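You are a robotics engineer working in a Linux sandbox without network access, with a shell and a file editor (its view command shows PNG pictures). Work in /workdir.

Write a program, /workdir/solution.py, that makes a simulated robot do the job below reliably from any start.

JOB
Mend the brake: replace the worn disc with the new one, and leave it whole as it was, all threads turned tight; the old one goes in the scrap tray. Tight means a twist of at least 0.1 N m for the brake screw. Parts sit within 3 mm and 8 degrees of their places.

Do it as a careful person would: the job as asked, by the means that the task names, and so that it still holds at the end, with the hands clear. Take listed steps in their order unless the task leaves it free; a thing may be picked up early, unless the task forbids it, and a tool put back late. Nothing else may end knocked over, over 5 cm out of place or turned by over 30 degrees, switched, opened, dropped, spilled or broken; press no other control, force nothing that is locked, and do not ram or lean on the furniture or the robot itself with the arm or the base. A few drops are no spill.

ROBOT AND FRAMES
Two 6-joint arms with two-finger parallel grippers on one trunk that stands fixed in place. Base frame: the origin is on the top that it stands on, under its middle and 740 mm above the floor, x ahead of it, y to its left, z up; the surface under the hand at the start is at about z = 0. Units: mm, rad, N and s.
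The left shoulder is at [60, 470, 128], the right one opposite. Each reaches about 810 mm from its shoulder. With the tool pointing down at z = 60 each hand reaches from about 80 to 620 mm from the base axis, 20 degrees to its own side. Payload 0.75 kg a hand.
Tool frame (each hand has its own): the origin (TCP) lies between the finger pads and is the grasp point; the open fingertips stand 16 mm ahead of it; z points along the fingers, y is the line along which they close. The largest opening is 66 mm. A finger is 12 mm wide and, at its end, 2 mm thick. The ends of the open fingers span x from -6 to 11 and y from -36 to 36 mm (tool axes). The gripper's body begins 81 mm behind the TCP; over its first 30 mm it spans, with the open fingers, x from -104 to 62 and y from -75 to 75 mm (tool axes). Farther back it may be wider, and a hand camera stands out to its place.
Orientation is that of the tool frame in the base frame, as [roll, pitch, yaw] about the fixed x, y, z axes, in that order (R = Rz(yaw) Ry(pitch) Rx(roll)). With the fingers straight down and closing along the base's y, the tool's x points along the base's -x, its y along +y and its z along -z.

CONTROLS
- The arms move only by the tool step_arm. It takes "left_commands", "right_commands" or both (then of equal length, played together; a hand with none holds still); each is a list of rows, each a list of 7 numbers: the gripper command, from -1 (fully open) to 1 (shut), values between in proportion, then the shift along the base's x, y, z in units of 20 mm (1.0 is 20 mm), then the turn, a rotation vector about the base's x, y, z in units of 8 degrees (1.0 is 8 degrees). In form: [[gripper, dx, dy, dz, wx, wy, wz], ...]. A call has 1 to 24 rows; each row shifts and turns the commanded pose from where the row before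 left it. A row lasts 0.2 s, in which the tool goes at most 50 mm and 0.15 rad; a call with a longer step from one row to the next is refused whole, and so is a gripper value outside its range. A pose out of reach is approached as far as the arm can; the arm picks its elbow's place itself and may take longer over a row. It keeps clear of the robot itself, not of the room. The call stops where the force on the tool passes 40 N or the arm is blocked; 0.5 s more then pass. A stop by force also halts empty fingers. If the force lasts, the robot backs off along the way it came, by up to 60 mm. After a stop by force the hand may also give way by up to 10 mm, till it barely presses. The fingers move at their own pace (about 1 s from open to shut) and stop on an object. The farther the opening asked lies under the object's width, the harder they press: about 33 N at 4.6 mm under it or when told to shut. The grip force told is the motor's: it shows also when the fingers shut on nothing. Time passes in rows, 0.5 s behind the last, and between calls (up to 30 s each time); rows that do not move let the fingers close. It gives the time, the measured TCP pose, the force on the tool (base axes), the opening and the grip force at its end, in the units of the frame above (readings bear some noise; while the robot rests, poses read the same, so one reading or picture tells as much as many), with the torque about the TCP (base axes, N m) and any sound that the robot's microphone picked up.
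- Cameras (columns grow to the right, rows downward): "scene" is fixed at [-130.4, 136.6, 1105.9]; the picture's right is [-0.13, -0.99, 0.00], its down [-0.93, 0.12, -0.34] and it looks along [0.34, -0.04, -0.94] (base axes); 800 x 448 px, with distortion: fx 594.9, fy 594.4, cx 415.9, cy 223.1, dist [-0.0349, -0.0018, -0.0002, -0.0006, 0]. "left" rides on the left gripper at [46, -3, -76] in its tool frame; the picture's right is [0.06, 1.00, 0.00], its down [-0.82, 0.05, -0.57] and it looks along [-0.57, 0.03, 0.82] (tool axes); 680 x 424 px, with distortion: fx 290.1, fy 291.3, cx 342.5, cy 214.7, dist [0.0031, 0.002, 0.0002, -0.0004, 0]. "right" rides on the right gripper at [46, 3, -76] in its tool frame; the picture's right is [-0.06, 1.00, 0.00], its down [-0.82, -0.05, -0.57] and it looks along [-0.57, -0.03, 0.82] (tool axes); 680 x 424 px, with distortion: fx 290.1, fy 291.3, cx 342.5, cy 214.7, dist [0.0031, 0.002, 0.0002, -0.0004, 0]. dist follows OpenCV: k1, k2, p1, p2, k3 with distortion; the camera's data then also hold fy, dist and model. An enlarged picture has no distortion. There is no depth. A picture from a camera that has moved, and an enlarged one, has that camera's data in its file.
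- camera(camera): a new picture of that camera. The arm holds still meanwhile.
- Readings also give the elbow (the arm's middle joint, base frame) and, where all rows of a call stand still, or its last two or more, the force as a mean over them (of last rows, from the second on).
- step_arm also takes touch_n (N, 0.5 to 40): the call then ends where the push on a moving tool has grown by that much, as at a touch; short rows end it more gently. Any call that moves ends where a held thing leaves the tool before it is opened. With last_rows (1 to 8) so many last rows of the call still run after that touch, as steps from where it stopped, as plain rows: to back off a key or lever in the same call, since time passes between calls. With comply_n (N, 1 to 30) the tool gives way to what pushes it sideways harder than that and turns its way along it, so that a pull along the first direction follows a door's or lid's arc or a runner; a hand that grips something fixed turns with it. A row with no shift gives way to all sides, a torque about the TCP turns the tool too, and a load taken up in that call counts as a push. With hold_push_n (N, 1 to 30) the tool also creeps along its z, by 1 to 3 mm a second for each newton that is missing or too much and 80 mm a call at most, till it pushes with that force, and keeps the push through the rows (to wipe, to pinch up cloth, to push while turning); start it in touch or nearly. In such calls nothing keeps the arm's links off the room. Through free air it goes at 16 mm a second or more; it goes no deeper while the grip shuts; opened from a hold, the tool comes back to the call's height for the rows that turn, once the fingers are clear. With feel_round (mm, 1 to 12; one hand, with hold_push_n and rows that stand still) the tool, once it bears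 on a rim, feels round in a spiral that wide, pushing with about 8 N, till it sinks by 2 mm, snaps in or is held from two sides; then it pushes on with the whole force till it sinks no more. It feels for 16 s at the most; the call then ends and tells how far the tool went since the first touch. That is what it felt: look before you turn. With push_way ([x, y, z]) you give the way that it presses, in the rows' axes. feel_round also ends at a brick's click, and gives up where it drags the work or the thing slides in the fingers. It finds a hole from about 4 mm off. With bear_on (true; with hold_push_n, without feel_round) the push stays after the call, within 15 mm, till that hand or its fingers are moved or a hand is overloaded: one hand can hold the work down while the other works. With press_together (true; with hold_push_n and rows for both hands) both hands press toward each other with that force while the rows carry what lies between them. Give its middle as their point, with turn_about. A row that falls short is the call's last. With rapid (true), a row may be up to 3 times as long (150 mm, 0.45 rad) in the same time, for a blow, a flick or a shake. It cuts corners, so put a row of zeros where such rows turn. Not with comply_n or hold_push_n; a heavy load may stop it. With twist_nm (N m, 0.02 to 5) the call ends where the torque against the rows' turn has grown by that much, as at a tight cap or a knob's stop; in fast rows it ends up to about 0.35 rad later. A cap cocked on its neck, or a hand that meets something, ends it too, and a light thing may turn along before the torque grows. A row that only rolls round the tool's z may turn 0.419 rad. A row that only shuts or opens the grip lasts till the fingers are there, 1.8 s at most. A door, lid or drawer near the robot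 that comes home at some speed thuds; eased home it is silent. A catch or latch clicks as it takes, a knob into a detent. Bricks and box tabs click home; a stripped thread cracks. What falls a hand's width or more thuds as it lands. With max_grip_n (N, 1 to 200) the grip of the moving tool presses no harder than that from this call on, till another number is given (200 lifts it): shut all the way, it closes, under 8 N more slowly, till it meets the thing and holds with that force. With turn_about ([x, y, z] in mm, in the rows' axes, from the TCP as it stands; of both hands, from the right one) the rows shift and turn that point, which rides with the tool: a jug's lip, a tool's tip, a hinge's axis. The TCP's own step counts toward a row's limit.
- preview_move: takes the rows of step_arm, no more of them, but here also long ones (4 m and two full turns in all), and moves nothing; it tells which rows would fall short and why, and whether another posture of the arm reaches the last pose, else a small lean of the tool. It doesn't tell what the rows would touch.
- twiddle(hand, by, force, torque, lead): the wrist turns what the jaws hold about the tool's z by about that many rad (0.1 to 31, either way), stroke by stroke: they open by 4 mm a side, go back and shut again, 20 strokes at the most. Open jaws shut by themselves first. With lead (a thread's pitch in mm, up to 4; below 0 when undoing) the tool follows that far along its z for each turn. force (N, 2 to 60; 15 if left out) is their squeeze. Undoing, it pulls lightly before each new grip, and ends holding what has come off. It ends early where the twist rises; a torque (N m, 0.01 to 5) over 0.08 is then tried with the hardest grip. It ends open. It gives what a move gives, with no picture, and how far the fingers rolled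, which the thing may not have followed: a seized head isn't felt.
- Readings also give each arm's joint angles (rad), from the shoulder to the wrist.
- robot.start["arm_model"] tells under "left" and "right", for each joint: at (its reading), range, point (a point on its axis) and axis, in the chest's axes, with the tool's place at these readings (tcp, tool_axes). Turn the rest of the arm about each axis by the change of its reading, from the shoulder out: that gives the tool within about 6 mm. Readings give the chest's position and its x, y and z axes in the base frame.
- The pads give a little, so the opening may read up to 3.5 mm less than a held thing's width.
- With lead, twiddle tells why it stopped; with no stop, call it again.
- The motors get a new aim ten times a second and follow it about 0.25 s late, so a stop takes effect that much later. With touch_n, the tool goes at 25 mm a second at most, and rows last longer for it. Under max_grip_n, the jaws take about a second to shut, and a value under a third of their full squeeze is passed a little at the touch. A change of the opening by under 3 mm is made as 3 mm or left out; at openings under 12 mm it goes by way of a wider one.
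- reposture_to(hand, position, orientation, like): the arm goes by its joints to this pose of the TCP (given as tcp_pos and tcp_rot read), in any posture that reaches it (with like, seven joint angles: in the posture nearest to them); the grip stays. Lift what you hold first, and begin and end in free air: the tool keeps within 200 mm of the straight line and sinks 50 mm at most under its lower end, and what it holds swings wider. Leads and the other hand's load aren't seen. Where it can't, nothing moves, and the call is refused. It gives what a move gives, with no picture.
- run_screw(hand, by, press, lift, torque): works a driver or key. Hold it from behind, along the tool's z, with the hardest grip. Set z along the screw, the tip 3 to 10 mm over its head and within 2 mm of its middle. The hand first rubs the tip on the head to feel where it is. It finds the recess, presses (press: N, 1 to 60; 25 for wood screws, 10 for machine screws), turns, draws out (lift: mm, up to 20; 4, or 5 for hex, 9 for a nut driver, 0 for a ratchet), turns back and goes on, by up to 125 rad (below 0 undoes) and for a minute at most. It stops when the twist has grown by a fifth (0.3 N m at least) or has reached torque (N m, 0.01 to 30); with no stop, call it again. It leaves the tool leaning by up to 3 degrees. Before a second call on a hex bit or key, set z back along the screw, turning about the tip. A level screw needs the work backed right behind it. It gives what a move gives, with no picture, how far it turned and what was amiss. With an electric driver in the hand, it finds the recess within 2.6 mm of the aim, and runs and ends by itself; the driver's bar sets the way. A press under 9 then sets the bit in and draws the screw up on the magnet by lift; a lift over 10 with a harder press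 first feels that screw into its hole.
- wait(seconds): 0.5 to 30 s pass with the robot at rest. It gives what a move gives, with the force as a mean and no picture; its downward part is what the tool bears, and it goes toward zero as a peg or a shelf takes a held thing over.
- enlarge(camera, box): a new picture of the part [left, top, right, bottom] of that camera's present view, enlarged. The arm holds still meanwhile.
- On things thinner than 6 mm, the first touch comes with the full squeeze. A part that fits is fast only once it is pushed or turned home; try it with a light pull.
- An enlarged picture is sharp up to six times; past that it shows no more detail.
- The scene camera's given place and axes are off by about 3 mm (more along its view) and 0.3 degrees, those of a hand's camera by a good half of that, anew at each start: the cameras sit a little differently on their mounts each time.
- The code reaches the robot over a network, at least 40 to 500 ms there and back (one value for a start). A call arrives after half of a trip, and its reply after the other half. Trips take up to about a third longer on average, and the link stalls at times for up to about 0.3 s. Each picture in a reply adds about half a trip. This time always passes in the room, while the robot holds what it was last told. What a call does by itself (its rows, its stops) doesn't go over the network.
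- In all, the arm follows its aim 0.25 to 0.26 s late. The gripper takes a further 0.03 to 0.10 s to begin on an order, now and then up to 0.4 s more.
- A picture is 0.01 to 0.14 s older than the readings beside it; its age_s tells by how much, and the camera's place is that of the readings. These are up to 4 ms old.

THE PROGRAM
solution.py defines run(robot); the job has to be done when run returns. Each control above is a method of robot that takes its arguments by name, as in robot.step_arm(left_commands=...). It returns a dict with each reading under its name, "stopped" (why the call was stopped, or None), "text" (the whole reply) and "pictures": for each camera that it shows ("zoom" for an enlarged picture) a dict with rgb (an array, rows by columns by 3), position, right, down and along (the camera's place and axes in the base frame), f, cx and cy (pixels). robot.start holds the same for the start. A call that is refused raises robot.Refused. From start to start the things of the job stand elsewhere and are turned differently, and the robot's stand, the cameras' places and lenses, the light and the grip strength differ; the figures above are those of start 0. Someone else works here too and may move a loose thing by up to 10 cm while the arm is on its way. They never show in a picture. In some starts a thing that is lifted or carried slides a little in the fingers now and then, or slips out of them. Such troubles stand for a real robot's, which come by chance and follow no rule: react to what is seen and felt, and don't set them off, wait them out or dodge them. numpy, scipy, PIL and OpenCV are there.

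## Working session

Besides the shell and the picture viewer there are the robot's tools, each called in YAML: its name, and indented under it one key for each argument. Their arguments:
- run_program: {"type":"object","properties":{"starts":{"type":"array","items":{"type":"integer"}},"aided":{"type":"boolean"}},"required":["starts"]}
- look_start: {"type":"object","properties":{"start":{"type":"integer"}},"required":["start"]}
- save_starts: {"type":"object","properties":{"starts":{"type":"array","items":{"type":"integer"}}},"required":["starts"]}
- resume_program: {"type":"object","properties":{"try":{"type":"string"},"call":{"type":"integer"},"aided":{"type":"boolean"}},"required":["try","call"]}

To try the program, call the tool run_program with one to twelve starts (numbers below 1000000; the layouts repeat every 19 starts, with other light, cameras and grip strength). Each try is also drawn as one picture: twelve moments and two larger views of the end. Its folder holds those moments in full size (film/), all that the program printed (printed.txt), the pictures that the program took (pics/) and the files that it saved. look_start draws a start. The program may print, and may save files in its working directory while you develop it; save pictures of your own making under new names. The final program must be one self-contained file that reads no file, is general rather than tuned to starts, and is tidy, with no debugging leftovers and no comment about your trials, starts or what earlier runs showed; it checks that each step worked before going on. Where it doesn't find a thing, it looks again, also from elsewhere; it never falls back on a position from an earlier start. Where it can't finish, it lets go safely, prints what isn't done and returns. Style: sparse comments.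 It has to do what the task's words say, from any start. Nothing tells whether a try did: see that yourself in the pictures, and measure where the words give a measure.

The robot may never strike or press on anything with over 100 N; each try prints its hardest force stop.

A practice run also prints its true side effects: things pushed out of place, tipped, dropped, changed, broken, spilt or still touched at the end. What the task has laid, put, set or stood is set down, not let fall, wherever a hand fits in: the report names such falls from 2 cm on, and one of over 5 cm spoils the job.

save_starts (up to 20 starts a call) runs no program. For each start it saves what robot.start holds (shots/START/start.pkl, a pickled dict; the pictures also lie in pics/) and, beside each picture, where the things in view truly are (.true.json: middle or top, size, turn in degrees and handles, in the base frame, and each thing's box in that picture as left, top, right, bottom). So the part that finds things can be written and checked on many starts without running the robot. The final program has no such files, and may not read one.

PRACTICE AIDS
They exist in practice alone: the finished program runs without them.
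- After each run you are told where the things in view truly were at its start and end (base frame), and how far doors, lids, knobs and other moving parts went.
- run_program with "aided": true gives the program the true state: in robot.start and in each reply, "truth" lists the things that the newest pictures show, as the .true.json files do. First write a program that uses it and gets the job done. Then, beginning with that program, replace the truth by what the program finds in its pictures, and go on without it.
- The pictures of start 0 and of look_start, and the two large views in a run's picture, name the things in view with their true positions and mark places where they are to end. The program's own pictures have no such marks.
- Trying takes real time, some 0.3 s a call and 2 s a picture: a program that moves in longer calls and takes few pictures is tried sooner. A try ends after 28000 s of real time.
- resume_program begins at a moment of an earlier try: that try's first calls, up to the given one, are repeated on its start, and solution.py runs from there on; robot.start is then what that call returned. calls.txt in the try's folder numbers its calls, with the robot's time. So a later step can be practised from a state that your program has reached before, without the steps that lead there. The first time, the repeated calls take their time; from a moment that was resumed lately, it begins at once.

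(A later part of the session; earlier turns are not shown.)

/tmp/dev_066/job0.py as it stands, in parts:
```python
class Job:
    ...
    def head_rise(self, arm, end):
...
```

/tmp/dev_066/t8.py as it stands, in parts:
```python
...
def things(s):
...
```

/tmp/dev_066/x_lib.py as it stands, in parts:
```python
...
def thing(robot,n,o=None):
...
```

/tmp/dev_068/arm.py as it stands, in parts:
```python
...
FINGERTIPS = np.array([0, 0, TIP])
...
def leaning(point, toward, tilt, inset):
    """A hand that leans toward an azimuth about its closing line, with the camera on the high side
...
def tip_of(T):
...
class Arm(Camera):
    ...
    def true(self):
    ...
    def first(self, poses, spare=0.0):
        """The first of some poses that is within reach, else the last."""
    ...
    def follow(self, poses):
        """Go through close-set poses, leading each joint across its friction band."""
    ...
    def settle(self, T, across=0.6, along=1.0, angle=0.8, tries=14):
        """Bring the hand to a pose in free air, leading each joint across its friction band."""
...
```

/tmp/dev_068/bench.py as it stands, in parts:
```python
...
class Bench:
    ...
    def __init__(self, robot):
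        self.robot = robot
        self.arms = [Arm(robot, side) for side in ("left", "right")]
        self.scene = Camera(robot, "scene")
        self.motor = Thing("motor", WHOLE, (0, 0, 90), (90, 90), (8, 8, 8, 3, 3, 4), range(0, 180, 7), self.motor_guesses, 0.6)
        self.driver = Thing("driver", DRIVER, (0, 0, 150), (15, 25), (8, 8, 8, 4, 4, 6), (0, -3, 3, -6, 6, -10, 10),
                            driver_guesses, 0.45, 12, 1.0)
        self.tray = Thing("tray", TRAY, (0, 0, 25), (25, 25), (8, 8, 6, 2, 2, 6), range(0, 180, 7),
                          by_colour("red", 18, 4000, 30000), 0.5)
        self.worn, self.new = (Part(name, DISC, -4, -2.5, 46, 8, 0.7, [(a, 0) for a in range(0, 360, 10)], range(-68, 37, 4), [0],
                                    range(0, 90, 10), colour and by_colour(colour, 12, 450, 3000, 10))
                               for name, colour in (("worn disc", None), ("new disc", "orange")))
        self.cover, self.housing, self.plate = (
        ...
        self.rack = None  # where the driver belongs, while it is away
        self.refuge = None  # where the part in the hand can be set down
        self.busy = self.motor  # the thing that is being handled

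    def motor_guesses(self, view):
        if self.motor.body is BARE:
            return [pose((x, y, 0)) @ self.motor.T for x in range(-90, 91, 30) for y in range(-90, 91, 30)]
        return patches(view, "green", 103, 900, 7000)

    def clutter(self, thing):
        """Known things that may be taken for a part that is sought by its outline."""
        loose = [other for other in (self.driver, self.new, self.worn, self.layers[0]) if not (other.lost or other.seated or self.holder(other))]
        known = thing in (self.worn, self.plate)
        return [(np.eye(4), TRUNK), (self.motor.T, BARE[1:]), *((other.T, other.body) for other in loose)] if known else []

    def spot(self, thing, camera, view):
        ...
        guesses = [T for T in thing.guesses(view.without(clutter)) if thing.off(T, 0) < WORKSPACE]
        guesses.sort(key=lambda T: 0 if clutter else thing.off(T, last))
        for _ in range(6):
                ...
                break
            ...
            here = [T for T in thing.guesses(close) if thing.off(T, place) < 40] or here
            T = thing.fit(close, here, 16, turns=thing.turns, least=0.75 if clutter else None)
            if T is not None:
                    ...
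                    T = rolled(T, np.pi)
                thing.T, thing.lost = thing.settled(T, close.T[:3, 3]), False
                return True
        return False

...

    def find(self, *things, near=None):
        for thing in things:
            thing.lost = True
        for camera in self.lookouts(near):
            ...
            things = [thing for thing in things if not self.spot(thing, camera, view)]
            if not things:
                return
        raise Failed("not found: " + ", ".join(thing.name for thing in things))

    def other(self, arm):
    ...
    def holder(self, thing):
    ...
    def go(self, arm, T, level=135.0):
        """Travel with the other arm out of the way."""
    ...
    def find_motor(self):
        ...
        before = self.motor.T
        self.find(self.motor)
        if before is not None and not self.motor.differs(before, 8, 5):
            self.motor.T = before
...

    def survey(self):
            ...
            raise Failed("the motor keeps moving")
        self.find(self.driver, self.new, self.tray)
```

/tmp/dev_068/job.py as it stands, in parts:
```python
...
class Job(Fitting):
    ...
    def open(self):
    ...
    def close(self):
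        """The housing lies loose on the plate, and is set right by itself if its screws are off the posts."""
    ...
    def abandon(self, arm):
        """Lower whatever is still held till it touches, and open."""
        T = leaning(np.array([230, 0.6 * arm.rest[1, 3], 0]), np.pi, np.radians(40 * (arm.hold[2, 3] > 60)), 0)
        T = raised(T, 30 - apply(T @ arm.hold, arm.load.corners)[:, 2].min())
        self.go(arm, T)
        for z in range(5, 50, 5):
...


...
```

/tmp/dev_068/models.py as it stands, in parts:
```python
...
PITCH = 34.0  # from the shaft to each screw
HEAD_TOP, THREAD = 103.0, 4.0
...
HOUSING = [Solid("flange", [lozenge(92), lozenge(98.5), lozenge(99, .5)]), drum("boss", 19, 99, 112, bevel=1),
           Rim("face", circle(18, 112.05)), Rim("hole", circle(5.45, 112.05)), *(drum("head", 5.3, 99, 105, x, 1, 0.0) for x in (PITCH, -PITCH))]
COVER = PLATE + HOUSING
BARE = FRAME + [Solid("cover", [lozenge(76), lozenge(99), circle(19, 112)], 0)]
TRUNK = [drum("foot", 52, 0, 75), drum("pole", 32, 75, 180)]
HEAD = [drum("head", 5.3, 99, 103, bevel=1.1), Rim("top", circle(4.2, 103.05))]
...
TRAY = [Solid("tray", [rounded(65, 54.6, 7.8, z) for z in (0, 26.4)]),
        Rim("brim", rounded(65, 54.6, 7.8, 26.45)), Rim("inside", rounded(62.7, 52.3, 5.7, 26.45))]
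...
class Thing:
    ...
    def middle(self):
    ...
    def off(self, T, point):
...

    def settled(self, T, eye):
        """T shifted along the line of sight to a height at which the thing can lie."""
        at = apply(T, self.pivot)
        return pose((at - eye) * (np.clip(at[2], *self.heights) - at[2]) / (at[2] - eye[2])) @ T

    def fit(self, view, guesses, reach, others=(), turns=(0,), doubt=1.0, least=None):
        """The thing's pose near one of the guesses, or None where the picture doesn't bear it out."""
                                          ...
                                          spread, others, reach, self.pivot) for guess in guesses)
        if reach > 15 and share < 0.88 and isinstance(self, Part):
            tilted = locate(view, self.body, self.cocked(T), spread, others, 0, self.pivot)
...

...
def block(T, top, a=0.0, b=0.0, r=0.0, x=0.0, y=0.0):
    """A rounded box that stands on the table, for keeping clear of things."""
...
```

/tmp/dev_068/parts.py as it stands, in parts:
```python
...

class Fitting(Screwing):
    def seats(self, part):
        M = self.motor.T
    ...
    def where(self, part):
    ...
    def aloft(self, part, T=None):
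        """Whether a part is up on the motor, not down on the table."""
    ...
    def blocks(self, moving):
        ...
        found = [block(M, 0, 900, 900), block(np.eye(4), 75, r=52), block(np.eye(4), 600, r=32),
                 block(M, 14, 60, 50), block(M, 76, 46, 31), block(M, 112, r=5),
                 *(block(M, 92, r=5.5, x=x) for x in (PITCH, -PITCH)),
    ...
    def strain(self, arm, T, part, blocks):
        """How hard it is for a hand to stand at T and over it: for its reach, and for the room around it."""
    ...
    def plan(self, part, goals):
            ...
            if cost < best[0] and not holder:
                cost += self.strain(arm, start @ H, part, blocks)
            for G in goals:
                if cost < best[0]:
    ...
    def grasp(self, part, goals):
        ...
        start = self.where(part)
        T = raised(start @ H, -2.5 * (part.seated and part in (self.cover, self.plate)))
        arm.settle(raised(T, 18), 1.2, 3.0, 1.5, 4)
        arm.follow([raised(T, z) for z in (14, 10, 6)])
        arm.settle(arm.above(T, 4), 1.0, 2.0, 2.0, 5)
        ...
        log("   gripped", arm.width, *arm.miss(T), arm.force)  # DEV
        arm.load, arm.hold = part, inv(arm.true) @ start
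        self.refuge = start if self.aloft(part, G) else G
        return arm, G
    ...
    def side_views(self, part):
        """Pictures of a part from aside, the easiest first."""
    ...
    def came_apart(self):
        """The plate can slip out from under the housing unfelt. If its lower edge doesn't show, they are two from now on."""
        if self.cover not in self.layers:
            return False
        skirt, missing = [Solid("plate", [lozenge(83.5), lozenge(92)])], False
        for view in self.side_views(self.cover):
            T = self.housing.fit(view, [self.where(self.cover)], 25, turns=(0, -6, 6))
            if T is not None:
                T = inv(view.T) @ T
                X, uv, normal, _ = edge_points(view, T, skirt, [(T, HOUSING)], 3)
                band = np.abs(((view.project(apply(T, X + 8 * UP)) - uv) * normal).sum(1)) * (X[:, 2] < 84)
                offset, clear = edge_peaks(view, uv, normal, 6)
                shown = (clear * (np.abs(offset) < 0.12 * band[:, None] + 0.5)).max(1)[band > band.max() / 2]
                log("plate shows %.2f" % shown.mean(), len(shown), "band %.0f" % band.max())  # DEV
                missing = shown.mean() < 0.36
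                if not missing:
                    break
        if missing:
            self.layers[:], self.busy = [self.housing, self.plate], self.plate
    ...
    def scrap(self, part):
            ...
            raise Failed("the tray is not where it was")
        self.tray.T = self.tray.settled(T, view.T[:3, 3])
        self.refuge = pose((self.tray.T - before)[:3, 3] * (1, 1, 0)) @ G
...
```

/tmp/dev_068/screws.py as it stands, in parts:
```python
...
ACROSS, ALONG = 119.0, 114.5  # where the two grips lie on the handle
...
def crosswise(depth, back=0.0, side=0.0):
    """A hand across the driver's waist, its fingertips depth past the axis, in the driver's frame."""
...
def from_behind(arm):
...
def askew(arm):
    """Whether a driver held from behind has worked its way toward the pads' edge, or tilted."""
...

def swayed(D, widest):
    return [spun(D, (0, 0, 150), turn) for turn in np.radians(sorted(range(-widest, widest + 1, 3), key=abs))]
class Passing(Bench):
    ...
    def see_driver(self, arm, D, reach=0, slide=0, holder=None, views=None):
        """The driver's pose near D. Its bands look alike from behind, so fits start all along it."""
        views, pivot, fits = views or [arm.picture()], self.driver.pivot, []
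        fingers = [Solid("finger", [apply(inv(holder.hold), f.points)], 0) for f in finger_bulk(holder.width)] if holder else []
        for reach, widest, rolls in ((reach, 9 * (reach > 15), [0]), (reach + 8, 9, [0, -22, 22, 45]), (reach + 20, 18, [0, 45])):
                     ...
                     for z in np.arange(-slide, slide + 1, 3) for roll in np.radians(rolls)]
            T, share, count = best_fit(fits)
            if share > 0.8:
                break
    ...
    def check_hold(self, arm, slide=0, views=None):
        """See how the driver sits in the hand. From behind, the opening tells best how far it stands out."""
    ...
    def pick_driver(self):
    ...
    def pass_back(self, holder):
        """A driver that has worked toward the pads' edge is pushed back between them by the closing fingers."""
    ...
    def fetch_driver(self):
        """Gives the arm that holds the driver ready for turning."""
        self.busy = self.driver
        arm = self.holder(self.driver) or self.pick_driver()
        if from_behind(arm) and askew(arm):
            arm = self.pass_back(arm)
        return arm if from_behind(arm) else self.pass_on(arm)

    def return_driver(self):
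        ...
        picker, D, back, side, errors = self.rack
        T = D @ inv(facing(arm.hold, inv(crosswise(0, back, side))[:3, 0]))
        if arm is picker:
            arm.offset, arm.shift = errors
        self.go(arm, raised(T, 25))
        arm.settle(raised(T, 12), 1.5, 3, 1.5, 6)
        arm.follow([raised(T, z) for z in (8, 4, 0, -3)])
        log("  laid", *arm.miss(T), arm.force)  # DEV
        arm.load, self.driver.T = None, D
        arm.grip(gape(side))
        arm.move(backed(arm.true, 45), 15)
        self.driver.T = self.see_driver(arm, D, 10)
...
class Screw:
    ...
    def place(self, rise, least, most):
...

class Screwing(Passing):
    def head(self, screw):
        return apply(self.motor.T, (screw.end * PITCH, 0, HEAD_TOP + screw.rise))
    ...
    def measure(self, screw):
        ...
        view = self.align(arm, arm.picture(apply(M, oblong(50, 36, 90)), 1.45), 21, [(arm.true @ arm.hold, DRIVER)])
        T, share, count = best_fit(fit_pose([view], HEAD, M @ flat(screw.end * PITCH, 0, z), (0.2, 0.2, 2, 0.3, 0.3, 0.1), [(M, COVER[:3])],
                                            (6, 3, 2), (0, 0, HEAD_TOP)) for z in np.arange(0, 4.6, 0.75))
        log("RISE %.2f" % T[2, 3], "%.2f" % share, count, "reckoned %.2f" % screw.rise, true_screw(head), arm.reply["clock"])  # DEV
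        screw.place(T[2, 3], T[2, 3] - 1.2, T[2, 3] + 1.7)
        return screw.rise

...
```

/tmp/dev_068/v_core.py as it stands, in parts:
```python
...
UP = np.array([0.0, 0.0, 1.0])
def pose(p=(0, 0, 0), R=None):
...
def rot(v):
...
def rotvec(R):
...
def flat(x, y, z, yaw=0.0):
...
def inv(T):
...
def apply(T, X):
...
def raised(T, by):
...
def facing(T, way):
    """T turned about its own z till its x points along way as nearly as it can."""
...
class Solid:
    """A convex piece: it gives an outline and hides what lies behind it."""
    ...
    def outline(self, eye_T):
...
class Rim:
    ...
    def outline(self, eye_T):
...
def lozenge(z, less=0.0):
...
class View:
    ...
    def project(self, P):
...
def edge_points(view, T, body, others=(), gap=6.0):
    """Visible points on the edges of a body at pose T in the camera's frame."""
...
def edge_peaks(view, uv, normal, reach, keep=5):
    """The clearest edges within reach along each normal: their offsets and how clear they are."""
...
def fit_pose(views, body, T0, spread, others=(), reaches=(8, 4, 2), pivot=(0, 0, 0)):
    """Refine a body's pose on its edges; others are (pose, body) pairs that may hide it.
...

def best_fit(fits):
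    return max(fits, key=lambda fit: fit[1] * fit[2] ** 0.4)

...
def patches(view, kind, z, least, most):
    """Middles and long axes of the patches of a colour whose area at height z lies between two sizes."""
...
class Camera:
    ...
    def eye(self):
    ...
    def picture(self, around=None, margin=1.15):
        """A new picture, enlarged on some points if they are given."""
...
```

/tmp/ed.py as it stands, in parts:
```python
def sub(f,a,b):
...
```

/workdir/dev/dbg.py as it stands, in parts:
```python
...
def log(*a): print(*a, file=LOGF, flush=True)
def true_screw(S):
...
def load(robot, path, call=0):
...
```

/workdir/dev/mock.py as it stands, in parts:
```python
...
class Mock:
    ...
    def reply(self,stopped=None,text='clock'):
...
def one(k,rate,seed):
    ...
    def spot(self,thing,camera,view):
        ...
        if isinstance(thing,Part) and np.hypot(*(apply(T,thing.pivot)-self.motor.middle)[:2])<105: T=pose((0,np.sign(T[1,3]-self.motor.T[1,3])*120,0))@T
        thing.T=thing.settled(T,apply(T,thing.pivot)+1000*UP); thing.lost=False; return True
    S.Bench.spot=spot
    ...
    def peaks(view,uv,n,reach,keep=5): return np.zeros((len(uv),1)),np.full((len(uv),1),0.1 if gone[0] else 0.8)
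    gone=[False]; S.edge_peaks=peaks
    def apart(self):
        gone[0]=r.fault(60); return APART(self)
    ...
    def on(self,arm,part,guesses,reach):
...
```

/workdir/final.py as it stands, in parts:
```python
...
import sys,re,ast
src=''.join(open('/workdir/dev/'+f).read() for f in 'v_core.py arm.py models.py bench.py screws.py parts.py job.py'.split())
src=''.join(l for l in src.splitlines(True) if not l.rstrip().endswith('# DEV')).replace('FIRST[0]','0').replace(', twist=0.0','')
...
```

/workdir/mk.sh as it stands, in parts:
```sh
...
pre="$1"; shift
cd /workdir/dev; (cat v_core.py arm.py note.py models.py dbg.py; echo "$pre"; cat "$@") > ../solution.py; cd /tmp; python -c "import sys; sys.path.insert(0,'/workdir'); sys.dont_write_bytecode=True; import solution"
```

View /workdir/pics/v.png

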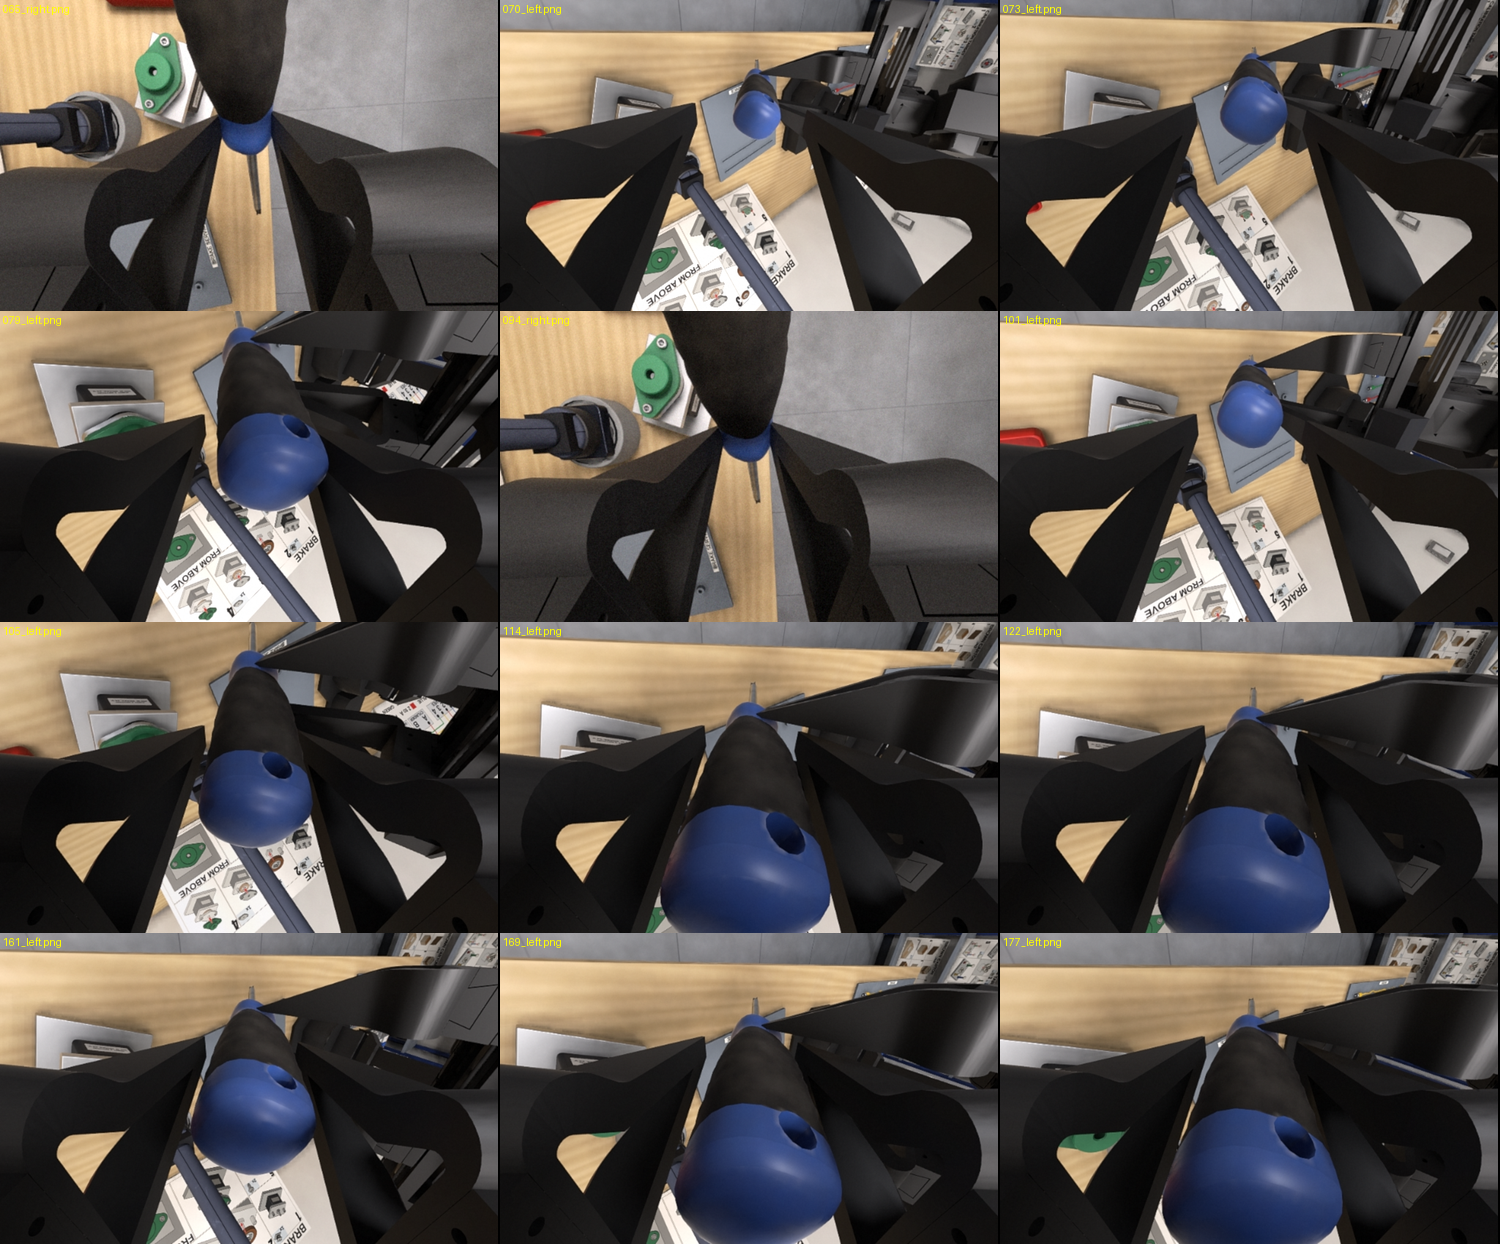

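```bash
cd /workdir; for r in 068_start91 068_start90 068_start88 068_start79 066_start67 068_start84; do echo $r; grep -v "lower\|unsettled" runs/$r/log.txt | grep -B7 -A2 -m1 "taking \[" | grep "driver\|taking\|held" | cut -c1-110; done; awk '$2>160 && $2<201' runs/068_start86/moves.txt | grep "^l" | awk '{print $2, $(NF-11),$(NF-10),$(NF-9),$(NF-8),$(NF-7),$(NF-6),$(NF-5),$(NF-4),$(NF-3),$(NF-2),$NF}' | tail -22
```

```text
068_start91
  driver 0.93 125 1 [-114.7     0.23   13.26   -0.2    -0.15   12.48] roll 5 w 25.5 78.6
  driver 0.94 126 1 [-114.94    0.12   13.32   -0.44   -0.14   12.8 ] roll 2 w 25.5 89.1
  driver 0.91 64 7 [-18.69   1.8  254.58 -17.42   1.5  140.09] roll 4 w 50.0 99.0
  driver 0.82 71 7 [  5.17   1.69 215.72   4.24   1.94 101.22] roll -0 w 50.0 102.4
  driver 0.80 174 7 [  3.49   0.65 162.5    2.7    0.27  48.  ] roll 2 w 42.0 105.8
  driver 0.92 215 7 [  4.39  -0.09 134.71   3.82   0.25  20.21] roll 0 w 42.0 108.9
  taking [-0.42 -0.91  2.74] [-0.01 -0.53  0.25] roll -42
  driver 0.97 76 5 [  6.42  -0.19 130.85   4.37  -0.36  16.36] roll -1 w 26.0 116.9
    held [  6.6   -0.2  131.     4.33  -0.36  16.52] roll -41
068_start90
  driver 0.94 127 1 [-115.14   -0.59   15.03   -0.67   -0.14   12.13] roll 1 w 25.8 49.2
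  driver 0.95 127 1 [-115.17   -0.56   15.49   -0.71   -0.17   12.21] roll -1 w 25.8 57.0
  driver 0.84 58 7 [-18.34   5.61 256.12 -17.51   2.39 141.67] roll 6 w 50.0 65.6
  driver 0.81 71 7 [  1.56   1.53 215.35   2.03   1.81 100.85] roll -0 w 50.0 67.3
  driver 0.64 134 49 [  7.03  -0.04 163.21   4.93   0.04  48.72] roll -1 w 42.0 70.5
  driver 0.85 206 7 [  4.59  -1.58 134.49   3.85  -0.21  20.  ] roll 1 w 42.0 74.6
  taking [ 0.35 -0.63  1.19] [ 0.27 -0.47  0.64] roll 44
  driver 0.96 76 5 [  3.62  -0.77 131.73   2.77  -0.5   17.24] roll -0 w 26.0 80.1
    held [  3.63  -0.75 131.73   2.77  -0.5   17.24] roll 45
068_start88
  driver 0.94 130 1 [-116.41    0.4     5.76   -1.95   -0.06    8.72] roll 1 w 26.1 54.1
  driver 0.95 132 1 [-116.79    0.25    5.27   -2.35   -0.05    9.19] roll 2 w 26.2 65.0
  driver 0.89 59 7 [-25.66   9.43 253.78 -21.5    5.94 139.41] roll -2 w 49.9 74.4
  driver 0.94 80 7 [  4.24   2.73 215.95   2.94   1.94 101.46] roll 3 w 49.9 79.4
  driver 0.66 132 49 [  4.6   -0.32 161.12   3.68  -0.5   46.62] roll -0 w 41.9 82.5
  driver 0.95 212 7 [  4.22  -0.9  134.22   3.79  -0.32  19.72] roll -0 w 41.9 87.0
  taking [ 0.92 -0.12 -0.38] [ 0.44 -0.49  0.27] roll -22
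  driver 0.93 71 5 [  6.65  -0.94 132.33   5.07  -0.58  17.84] roll 0 w 24.3 93.7
    held [  6.65  -0.94 132.33   5.07  -0.58  17.84] roll -22
068_start79
<run_path>.Failed: the driver is not where it should be
  driver 0.89 112 1 [-116.93    2.02   25.37   -2.69    0.17   17.96] roll 5 w 23.3 113.0
  driver 0.82 59 7 [-20.66   3.9  253.83 -19.07   6.07 139.36] roll 0 w 49.4 122.5
  driver 0.75 75 49 [  9.22   1.5  208.63   5.52   1.12  94.2 ] roll 10 w 49.4 124.5
  driver 0.66 147 49 [ -2.44   0.82 167.59   1.14   0.08  53.15] roll -0 w 42.5 129.6
  driver 0.68 183 49 [  1.97   0.29 139.53   1.89  -0.14  25.03] roll -2 w 42.5 134.0
  taking [ 0.08 -0.79  0.3 ] [ 0.26 -0.71  0.44] roll 20
  driver 0.88 71 5 [  5.95  -1.23 132.49   3.1   -0.52  18.03] roll 1 w 26.4 141.5
    held [  5.96  -1.22 132.49   3.1   -0.52  18.03] roll 19
066_start67
  driver 0.84 107 1 [-108.37    1.39   48.8     1.6     0.13   16.93] roll 3 w 24.6 59.0
  driver 0.85 106 1 [-108.06    1.36   49.96    1.63    0.05   17.15] roll -0 w 24.6 68.7
  driver 0.80 61 7 [-18.69   6.78 247.89 -16.79   5.73 133.41] roll 2 w 50.1 78.3
  driver 0.78 67 49 [  5.78  -2.37 219.24   4.45  -1.   104.76] roll 3 w 50.1 81.3
  driver 0.65 140 49 [  4.68  -3.12 168.14   3.44  -1.7   53.65] roll -2 w 42.0 86.7
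  driver 0.66 180 49 [  3.52   1.35 132.94   3.76   0.61  18.45] roll 11 w 42.0 93.4
  taking [0.42 0.19 0.07] [-0.1   0.01  0.05] roll 18
  driver 0.92 72 5 [  4.51  -0.21 131.77   3.73  -0.43  17.27] roll -9 w 26.0 102.0
    held [  4.5   -0.17 131.77   3.73  -0.42  17.27] roll 28
068_start84
  driver 0.97 137 1 [-115.35    0.43    6.16   -0.89   -0.18    9.37] roll -1 w 25.6 107.2
  driver 0.94 133 1 [-115.5     0.13    6.24   -1.05   -0.2     9.58] roll 1 w 25.6 118.4
  driver 0.89 59 7 [-16.08  -6.51 252.99 -15.02  -1.98 138.58] roll -3 w 49.9 128.6
  driver 0.89 74 7 [  8.79   1.89 218.56   6.66   1.01 104.08] roll -1 w 49.9 133.4
  driver 0.76 162 49 [  6.55  -0.19 162.17   4.52  -0.36  47.69] roll 5 w 41.9 139.4
  driver 0.73 170 49 [  4.89   1.36 136.27   3.96   0.76  21.77] roll 0 w 41.9 146.9
  taking [-0.22  0.01 -0.69] [-0.19 -0.85 -0.2 ] roll -13
  driver 0.96 67 5 [  7.08   0.38 131.73   4.69  -0.24  17.26] roll -1 w 22.4 155.5
    held [  7.08   0.39 131.73   4.7   -0.24  17.26] roll -11
171.9 -9.32 2.13] F [-3. 8.9 3.6] tip [231.29 -14.23 242.34] 42.2
172.9 1.82] F [2.5 4.8 4.7] tip [233.56 -13.64 241.4 ] 42.2
174.0 1.88] F [ 3.1 -1.8 7.7] tip [231.1 -14.79 241.46] 42.2
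175.0 -2.08 0.85] F [3. 3. 6.7] tip [232.49 -12.94 240.56] 42.2
176.1 -1.58] F [-1.3 11.1 5. ] tip [230.98 -12.95 240.08] 42.2
179.7 -6.21 -2.51] F [5.9 1.1 6.6] tip [234.44 -15.55 239.09] 42.2
180.7 -5.57 -2.66] F [4.6 1.8 5.8] tip [234.17 -15.46 238.83] 42.2
181.6 -4.52 -5.23] F [5.5 3.3 7.2] tip [234.59 -15.45 238.53] 42.2
182.6 -5.53] F [ 0.4 12. 5.7] tip [231.45 -15.18 238.59] 42.2
183.6 -11.21] F [ 1.3 11.7 6.3] tip [232.62 -15.18 238.22] 42.2
184.5 -8.5 ] F [3.7 6.8 5.4] tip [233.59 -14.69 237.74] 42.2
188.1 -5.66] F [3.7 2.2 8.3] tip [233.8 -17.47 237.4 ] 42.2
189.0 -11.3 ] F [1.3 5.8 8.7] tip [233.32 -17.57 237.65] 42.2
190.0 -8.54] F [ 0. 10.5 7.9] tip [232.56 -17.13 236.84] 42.2
190.9 3.52 -8.78] F [-0.7 9.4 9.7] tip [232.5 -17.42 236.49] 42.2
191.9 5.99 -7.99] F [-0.3 8.6 10.2] tip [233.21 -17.21 235.94] 42.2
192.8 7.07 -7.98] F [-1.8 11.8 9.1] tip [233.01 -16.35 234.95] 42.2
194.2 -8.4 ] F [0.21 9.25 9.76] tip [233.35 -16.42 234.14] 28.9
195.3 ] F [-0.58 12.47 8.4 ] tip [233.43 -15.96 233.61] 41.8
198.8 ] F [ 0.2 15. 9.8] tip [238.6 -19.34 231.16] 41.8
199.8 -5.19] F [ 1.8 13.3 12.1] tip [238.63 -19.44 230.68] 41.8
200.7 -7.75] F [-1.1 20.4 11.3] tip [238.76 -19.47 230.2 ] 41.8
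```

```bash
cd /workdir; grep -v "lower\|unsettled\|^  File\|^    [a-z~^]\|Traceback\|^      " runs/068_start86/log.txt | tail -12 | cut -c1-150; tail -4 runs/068_start86/calls.txt; grep -v "lower\|unsettled\|^  File\|^    [a-z~^]\|Traceback\|^      " runs/068_start79/log.txt | grep -v "fit motor" | sed -n 4,22p | cut -c1-150; grep -h "^pick" runs/06[568]*/log.txt | cut -c1-30 | sort | uniq -c | sort -k4 -n | awk '{print $3,$4,$5,$6}' | tr '\n' ';'
```

```text
TROUBLE undoing the screws the driver is not where it should be 476.4
    D = self.see_driver(taker, D, reach, 9, giver, views)
<run_path>.Failed: the driver is not where it should be
  fit motor 0.75 317 [130.53  43.47  92.92] [30.5  -0.18  2.92] [-0.22  0.37  0.03]
  driver 0.96 107 1 [-93.62   1.32  82.78   3.3    0.33  21.82] roll -4 w 22.1 507.8
  driver 0.77 59 49 [ -9.91   5.87 245.57  -9.95   5.02 131.08] roll 4 w 51.7 517.2
  driver 0.78 52 49 [-40.46   6.77 210.82 -13.29   4.06  99.63] roll -7 w 51.7 521.9
  driver 0.62 138 49 [ 47.16  -9.4  155.04  21.83  -4.05  43.5 ] roll 5 w 41.8 527.2
  driver 0.50 139 49 [  0.27  -2.55 142.73   2.06  -3.16  28.25] roll -0 w 41.8 537.0
TROUBLE undoing the screws the driver is not where it should be 537.0
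    D = self.see_driver(taker, D, reach, 9, giver, views)
<run_path>.Failed: the driver is not where it should be
303 551.3 s step_arm
304 552.3 s step_arm
305 557.5 s step_arm
306 558.4 s step_arm
saved step1 at 20 t 30.2
  driver 0.92 99 1 [-111.75  -12.1    76.08    1.72    2.89   79.21] roll 4 w 66.0 42.4
pick right [  0. -40.] 31.786061951567305 3.5652672641198415 5.783033581090029
  driver 0.89 95 1 [-111.83  -12.17   75.43    1.62    2.85   79.09] roll 4 w 66.0 42.4
  driver 0.94 119 1 [-114.22    0.35   45.15    0.28    0.17   45.46] roll 2 w 31.9 44.6
  gripping [0.52 0.07 0.03] [ 0.83 -0.46 -0.52] [1.2 0.8 3.2]
  deeper [-0.15 -0.35 -1.17] [-0.12 -0.    0.24] [ 2.1  3.9 -0.1] 27.1 q1 1.300
  driver 0.90 122 1 [-115.89   -0.7    12.96   -1.4    -0.29   14.24] roll 5 w 25.4 56.0
  driver 0.93 125 1 [-116.05   -0.59   14.53   -1.55   -0.22   14.84] roll 2 w 25.4 64.7
  driver 0.83 60 7 [-21.45   6.52 253.82 -19.3    5.56 139.35] roll 4 w 49.9 74.1
  driver 0.84 59 35 [-31.61 -13.   210.25  -9.75  -4.44  98.18] roll 0 w 49.9 77.1
  driver 0.54 114 49 [ -1.13  -4.61 157.36  17.1    2.96  44.57] roll -17 w 42.5 82.5
TROUBLE undoing the screws the driver is not where it should be 82.5
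    D = self.see_driver(taker, D, reach, 9, giver, views)
<run_path>.Failed: the driver is not where it should be
  driver 0.89 112 1 [-116.93    2.02   25.37   -2.69    0.17   17.96] roll 5 w 23.3 113.0
  driver 0.82 59 7 [-20.66   3.9  253.83 -19.07   6.07 139.36] roll 0 w 49.4 122.5
  driver 0.75 75 49 [  9.22   1.5  208.63   5.52   1.12  94.2 ] roll 10 w 49.4 124.5
  driver 0.66 147 49 [ -2.44   0.82 167.59   1.14   0.08  53.15] roll -0 w 42.5 129.6
left [ 0. -18.];left [ 0. 12.];left [ 0. 14.];left [ 0. 15.];left [ 0. 17.];left [0. 9.] 34.217827674;right [ 0. -11.];right [ 0. -35.];right [ 15. -48.];right [ 15. -51.];right [ 15. -52.];right [ 0. -10.];right [ 0. -36.];right [ 0. -40.];right [ 0. -27.];right [ 0. -44.];right [ 15. -54.];left [0. 0.] 35.0;left [0. 0.] 35.0;
```

```bash
cd /workdir; grep "^plan cover\|^take cover\|TROUBLE" runs/068_start88/log.txt | head -12 | cut -c1-140; grep "!!" runs/068_start88/printed.txt | head -4 | cut -c1-170; python - <<'E'
import re
L=[l for l in open('/workdir/runs/068_start88/moves.txt') if l.startswith('l')]
for l in L:
    t=float(l.split()[1])
    if 640<t<665: print(re.sub(r' bias \[.*?\]','',re.sub(r'\s+',' ',l))[:170])
E
ls runs/068_start88/edge*; cat dev/lay.py | head -3
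```

```text
TROUBLE laying the driver down the new disc is not where it was 416.9
plan cover 0.06 left lean 0 cam [ 0.61 -0.79  0.  ] [180.62  70.9   88.  ]
plan cover 0.06 left lean 0 cam [ 0.61 -0.79  0.  ] [198. 364.   8.]
plan cover 0.06 left lean 0 cam [ 0.61 -0.79  0.  ] [198. 364.   8.]
take cover [ 0.09  0.73 -0.08] [-0.16 -0.04  0.04] [ 1.8 -0.6  2.4] 534.6
plan cover 0.06 left lean 0 cam [ 0.35 -0.94  0.  ] [180.62  70.9   88.  ]
plan cover 0.06 left lean 0 cam [ 0.35 -0.94  0.  ] [180.62  70.9   88.  ]
take cover [ -2.77   0.42 -17.34] [ 0.55  0.53 -0.65] [ 0.5 -1.1  0.8] 746.9
TROUBLE putting the cover back the cover was missed 746.9
plan cover 0.06 left lean 0 cam [ 0.35 -0.94  0.01] [180.62  70.9   88.  ]
plan cover 0.06 left lean 0 cam [ 0.35 -0.94  0.01] [180.62  70.9   88.  ]
take cover [ -1.91  -1.69 -13.8 ] [-0.25 -0.44 -1.58] [-0.6 -0.7 -0.1] 796.9
   !! 737.5 None ["left hand out of reach, approached as far as the arm can: row 3 (row 3: the arm would meet the robot's body; short by 6.0 mm and 0.0 rad)"]
   !! 740.0 None ["left hand out of reach, approached as far as the arm can: row 1 (row 1: the arm would meet the robot's body; short by 8.0 mm and 0.017 rad)"]
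   !! 741.9 None ["left hand out of reach, approached as far as the arm can: row 1 (row 1: the arm would meet the robot's body; short by 8.0 mm and 0.017 rad)"]
   !! 743.8 None ["left hand out of reach, approached as far as the arm can: row 1 (row 1: the arm would meet the robot's body; short by 17.0 mm and 0.017 rad)"]
l 645.2 c-q [-12.33 -13.15 -10.65 -0.83 -7.02 -2.3 ] q [ 23.9 -378.3 1633.6 -2.1 1917.2 -14.2] F [-0.6 -1.2 -2.7] tip [279.44 448.98 306.22] w 57.6 
l 646.2 c-q [-16.39 -11.57 -11.69 3.29 -9.42 -5.83] q [ 23.1 -384.2 1630.5 -6.3 1919.1 -16.4] F [ 0.9 -0.4 -2.6] tip [278.37 450.06 308.43] w 57.6 
runs/068_start88/edge183.png
runs/068_start88/edge228.png
import json,glob,sys
for s in list(range(0,23))+[100,1001,5002,70003,123456,999999]:
    d={}
```

View /workdir/runs/068_start88/film.png

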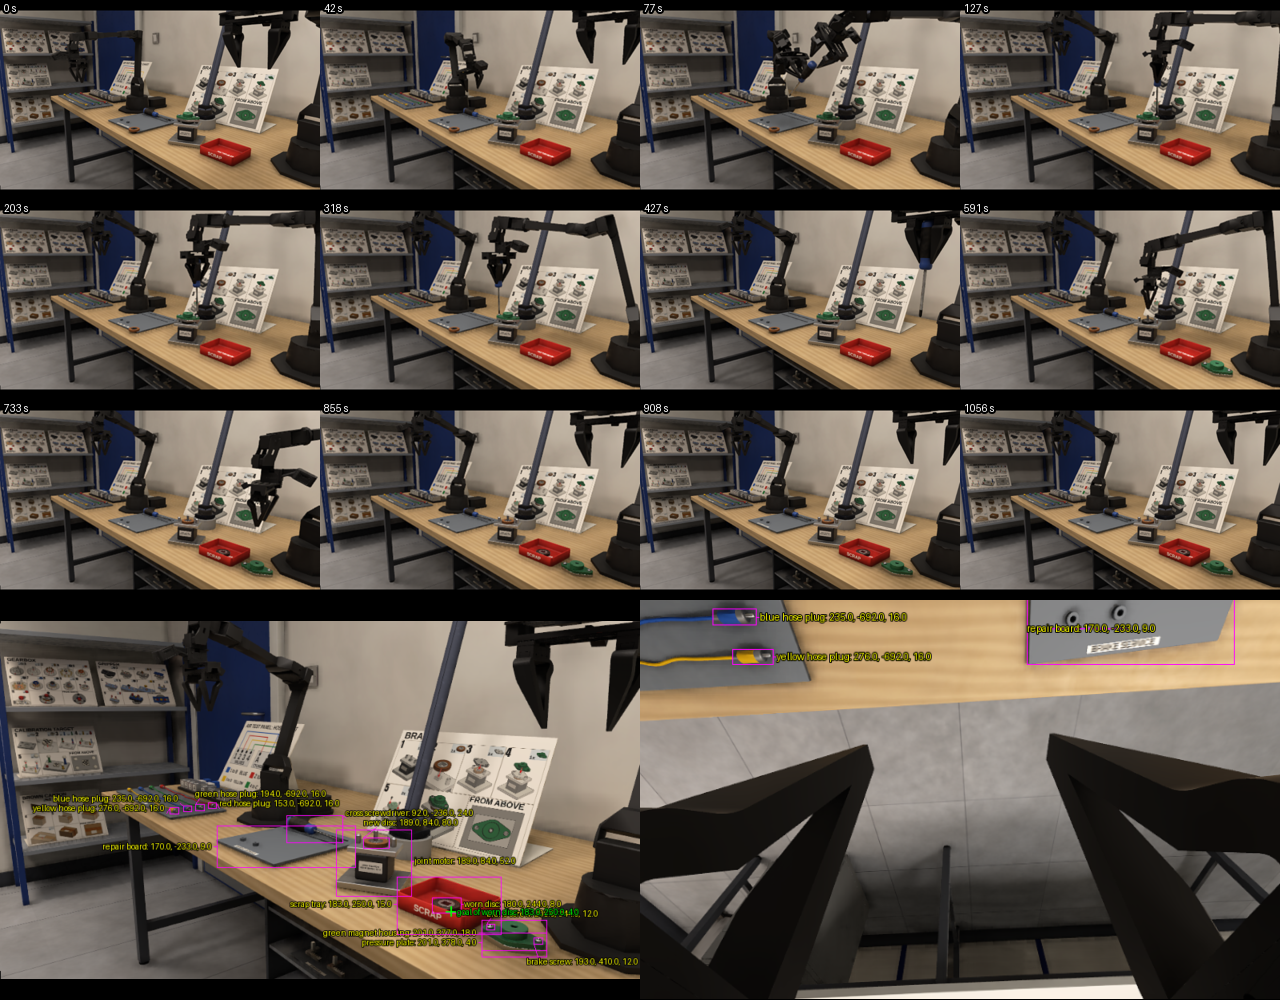

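```bash
cd /workdir; cat > /tmp/f2.py <<'E'
import sys; sys.path.insert(0,'/tmp')
from ed import sub
# ---- head rise
sub('screws.py','''class Screwing(Passing):
''','''def head_rise(view, T, end):
    """How far a screw's head stands over the flange of a housing at T, seen from aside."""
    fits = (fit_pose([view], HEAD, T @ flat(end * PITCH, 0, z), (0.2, 0.2, 2, 0.3, 0.3, 0.1), [(T, COVER[:3])], (6, 3, 2), HEAD_TOP * UP)
            for z in np.arange(0, 4.6, 0.75))
    return (inv(T) @ best_fit(fits)[0])[2, 3]


class Screwing(Passing):
''')
sub('screws.py','''        T, share, count = best_fit(fit_pose([view], HEAD, M @ flat(screw.end * PITCH, 0, z), (0.2, 0.2, 2, 0.3, 0.3, 0.1), [(M, COVER[:3])],
                                            (6, 3, 2), (0, 0, HEAD_TOP)) for z in np.arange(0, 4.6, 0.75))
        log("RISE %.2f" % T[2, 3], "%.2f" % share, count, "reckoned %.2f" % screw.rise, true_screw(head), arm.reply["clock"])  # DEV
        screw.place(T[2, 3], T[2, 3] - 1.2, T[2, 3] + 1.7)
''','''        rise = head_rise(view, M, screw.end)
        log("RISE %.2f" % rise, "reckoned %.2f" % screw.rise, true_screw(head), arm.reply["clock"])  # DEV
        screw.place(rise, rise - 1.2, rise + 1.7)
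''')
sub('parts.py','''        """The plate can slip out from under the housing unfelt. If its lower edge doesn't show, they are two from now on."""
        if self.cover not in self.layers:
            return False
        skirt, missing = [Solid("plate", [lozenge(83.5), lozenge(92)])], False
        for view in self.side_views(self.cover):
            T = self.housing.fit(view, [self.where(self.cover)], 25, turns=(0, -6, 6))
            if T is not None:
                T = inv(view.T) @ T
                X, uv, normal, _ = edge_points(view, T, skirt, [(T, HOUSING)], 3)
                band = np.abs(((view.project(apply(T, X + 8 * UP)) - uv) * normal).sum(1)) * (X[:, 2] < 84)
                offset, clear = edge_peaks(view, uv, normal, 6)
                shown = (clear * (np.abs(offset) < 0.12 * band[:, None] + 0.5)).max(1)[band > band.max() / 2]
                log("plate shows %.2f" % shown.mean(), len(shown), "band %.0f" % band.max())  # DEV
                missing = shown.mean() < 0.36
                if not missing:
                    break
''','''        """The plate can slip out from under the housing unfelt. If it has, they are two from now on."""
        if self.cover not in self.layers:
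            return False
        missing = False
        for view in self.side_views(self.cover):
            T = self.housing.fit(view, [self.where(self.cover)], 25, turns=(0, -6, 6))
            if T is not None:
                missing = not (plate_shows(view, T) if self.aloft(self.cover) else screws_hang(view, T))
                if not missing:
                    break
''')
sub('parts.py','''class Fitting(Screwing):
''','''def plate_shows(view, T):
    """Whether the plate's lower edge is seen under a housing at T. On the table it is lost in the mirrored ground."""
    T = inv(view.T) @ T
    X, uv, normal, _ = edge_points(view, T, [Solid("plate", [lozenge(83.5), lozenge(92)])], [(T, HOUSING)], 3)
    band = np.abs(((view.project(apply(T, X + 8 * UP)) - uv) * normal).sum(1)) * (X[:, 2] < 84)
    offset, clear = edge_peaks(view, uv, normal, 6)
    shown = (clear * (np.abs(offset) < 0.12 * band[:, None] + 0.5)).max(1)[band > band.max() / 2]
    log("plate shows %.2f" % shown.mean(), len(shown), "band %.0f" % band.max())  # DEV
    return shown.mean() > 0.36


def screws_hang(view, T):
    """With no plate under the housing, the ground pushes both its screws up."""
    log("heads stand", [round(head_rise(view, T, end), 1) for end in (1, -1)], apply(T, (0, 0, 92)))  # DEV
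    return min(head_rise(view, T, end) for end in (1, -1)) < 1.8


class Fitting(Screwing):
''')
# ---- finding
sub('models.py','''    def settled(self, T, eye):
        """T shifted along the line of sight to a height at which the thing can lie."""
        at = apply(T, self.pivot)
        return pose((at - eye) * (np.clip(at[2], *self.heights) - at[2]) / (at[2] - eye[2])) @ T
''','''    def settled(self, T, way=UP):
        """T shifted along a way to a height at which the thing can lie."""
        z = apply(T, self.pivot)[2]
        return pose(way * (np.clip(z, *self.heights) - z) / way[2]) @ T
''')
sub('models.py','''share < 0.88 and isinstance(self, Part):''','''share < 0.88 and isinstance(self, Part) and self.T is not None:''')
sub('parts.py','self.tray.settled(T, view.T[:3, 3])','self.tray.settled(T)')
sub('bench.py','''                thing.T, thing.lost = thing.settled(T, close.T[:3, 3]), False
''','''                doubtful = close.T[:3, 3] - place if camera is self.scene else UP
                thing.T, thing.lost = thing.settled(T, doubtful), False
''')
sub('bench.py','''        """Known things that may be taken for a part that is sought by its outline."""
        loose = [other for other in (self.driver, self.new, self.worn, self.layers[0]) if not (other.lost or other.seated or self.holder(other))]
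        known = thing in (self.worn, self.plate)
        return [(np.eye(4), TRUNK), (self.motor.T, BARE[1:]), *((other.T, other.body) for other in loose)] if known else []
''','''        """Known things that may be taken for a part: the shiny tray for its colour, the others for its outline."""
        if thing is self.new and thing.T is None and not self.tray.lost:
            return [(self.tray.T, TRAY)]
        loose = [other for other in (self.driver, self.new, self.worn, self.layers[0]) if not (other.lost or other.seated or self.holder(other))]
        known = thing in (self.worn, self.plate)
        return [(np.eye(4), TRUNK), (self.motor.T, BARE[1:]), *((other.T, other.body) for other in loose)] if known else []
''')
sub('bench.py','''        guesses.sort(key=lambda T: 0 if clutter else thing.off(T, last))''','''        guesses.sort(key=lambda T: 0 if thing.guesses == thing.outlines else thing.off(T, last))''')
sub('bench.py','''least=0.75 if clutter else None)''','''least=0.75 if thing in (self.new, self.worn, self.plate) else None)''')
sub('bench.py','''            if not things:
                return
''','''            if not things:
                return camera
''')
sub('bench.py','''    def find(self, *things, near=None):
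''','''    def find(self, *things, near=None):
        """Gives the camera that found the last of the things."""
''')
sub('bench.py','''        self.find(self.motor)
        if before''','''        if self.find(self.motor) is not self.scene:
            self.find(self.motor, near=self.motor.middle)
        if before''')
sub('bench.py','self.find(self.driver, self.new, self.tray)','self.find(self.tray, self.driver, self.new)')
sub('bench.py','patches(view, "green", 103, 900, 7000)','patches(view, "green", 103, 900, 14000)')
sub('bench.py','''        self.refuge = None''','''        self.missed = []  # where hands have stood in vain for a part
        self.refuge = None''')
# ---- driver fits
sub('screws.py','''            T, share, count = best_fit(fits)
            if share > 0.8:''','''            T, share, count = best_fit(fits, lambda T: 1 - min(1, strayed(T) / leeway) ** 2 / 4)
            if share > 0.8:''')
sub('screws.py','''        views, pivot, fits = views or [arm.picture()], self.driver.pivot, []
''','''        def strayed(T):
            return np.linalg.norm(apply(inv(D) @ T, np.outer((40, 200), UP))[:, :2], axis=1).max()

        views, pivot, fits, leeway = views or [arm.picture()], self.driver.pivot, [], 10 + 1.5 * reach
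''')
sub('v_core.py','''def best_fit(fits):
    return max(fits, key=lambda fit: fit[1] * fit[2] ** 0.4)''','''def best_fit(fits, likely=lambda T: 1):
    return max(fits, key=lambda fit: likely(fit[0]) * fit[1] * fit[2] ** 0.4)''')
# ---- pedestals, other grips
sub('parts.py','''                 block(M, 14, 60, 50), block(M, 76, 46, 31)''','''                 *(block(pose(arm.points[1]), top, r=r) for arm in self.arms for top, r in ((25, 100), (190, 68))),
                 block(M, 14, 60, 50), block(M, 76, 46, 31)''')
sub('parts.py','''                cost += self.strain(arm, start @ H, part, blocks)
''','''                cost += self.strain(arm, start @ H, part, blocks) + sum(alike(start @ H, T) for T in self.missed)
''')
sub('parts.py','''        T = raised(start @ H, -2.5 * (part.seated and part in (self.cover, self.plate)))
''','''        T = raised(start @ H, -2.5 * (part.seated and part in (self.cover, self.plate)))
        self.missed.append(T)
''')
sub('parts.py','''        arm.load, arm.hold = part, inv(arm.true) @ start
''','''        self.missed.pop()
        arm.load, arm.hold = part, inv(arm.true) @ start
''')
sub('parts.py','''def plate_shows(view, T):''','''def alike(A, B):
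    return np.linalg.norm(tip_of(A) - tip_of(B)) < 20 and np.linalg.norm(rotvec(inv(A) @ B)) < 0.4


def plate_shows(view, T):''')
# ---- tilted driver
sub('screws.py','''        self.busy = self.driver
        arm = self.holder(self.driver) or self.pick_driver()
        if from_behind(arm) and askew(arm):
            arm = self.pass_back(arm)
''','''        self.busy, arm = self.driver, self.holder(self.driver)
        if arm and not from_behind(arm) and self.check_hold(arm)[:3, 2] @ arm.true[:3, 2] < -0.4:
            self.return_driver()
        arm = self.holder(self.driver) or self.pick_driver()
        if from_behind(arm) and askew(arm):
            arm = self.pass_back(arm)
''')
sub('screws.py','''        """Gives the arm that holds the driver ready for turning."""''','''        """Gives the arm that holds the driver ready for turning. One that has swung far in a grip across it is picked up anew."""''')
sub('screws.py','''        T = D @ inv(facing(arm.hold, inv(crosswise(0, back, side))[:3, 0]))
        if arm is picker:
            arm.offset, arm.shift = errors
        self.go(arm, raised(T, 25))
        arm.settle(raised(T, 12), 1.5, 3, 1.5, 6)
        arm.follow([raised(T, z) for z in (8, 4, 0, -3)])
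''','''        if arm is picker:
            arm.offset, arm.shift = errors
        level = D @ inv(facing(arm.hold, inv(crosswise(0, back, side))[:3, 0]))
        T = arm.first([hinged(level, by) for by in sorted(np.arange(-0.4, 0.45, 0.05), key=abs)], -0.01)
        sag = ACROSS * np.linalg.norm(rotvec(inv(T) @ level))
        self.go(arm, raised(T, 25 + sag))
        arm.settle(raised(T, 12 + sag), 1.5, 3, 1.5, 6)
        arm.follow([raised(T, z) for z in np.r_[np.arange(8 + sag, 0, -4), 0, -3]])
''')
sub('screws.py','''def swayed(D, widest):''','''def hinged(T, by):
    """A hand turned about the line between its fingertips."""
    return T @ pose(FINGERTIPS, rot((0, by, 0))) @ pose(-FINGERTIPS)


def swayed(D, widest):''')
sub('job.py','''        T = leaning(np.array([230, 0.6 * arm.rest[1, 3], 0]), np.pi, np.radians(40 * (arm.hold[2, 3] > 60)), 0)
        T = raised(T, 30 - apply(T @ arm.hold, arm.load.corners)[:, 2].min())
''','''        place = np.array([self.motor.middle[0] + 30, 0.55 * arm.rest[1, 3], 0])
        tilt = np.radians(45 * (arm.load is self.driver and from_behind(arm)))
        poses = [leaning(place, toward, tilt, 0) for toward in np.radians(range(0, 360, 45))]
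        T = arm.first([raised(T, 30 - apply(T @ arm.hold, arm.load.corners)[:, 2].min()) for T in poses])
''')
E
python /tmp/f2.py; sed -i 's/thing.settled(T,apply(T,thing.pivot)+1000\*UP)/thing.settled(T)/' dev/mock.py
python - <<'E'
s=open('/workdir/dev/mock.py').read()
s=s.replace("    gone=[False]; S.edge_peaks=peaks\n","    gone=[False]; S.edge_peaks=peaks; S.screws_hang=lambda v,T: not gone[0]\n")
open('/workdir/dev/mock.py','w').write(s)
E
./mk.sh "" bench.py screws.py parts.py job.py; python dev/mock.py 0 12 | grep -v '!!\|saved' | head -30
```

```text
The brake is mended.
== layout 12 sim 1012 s, 628 calls, cpu 9 s {1: np.float64(0.0), -1: np.float64(0.0)} []
```

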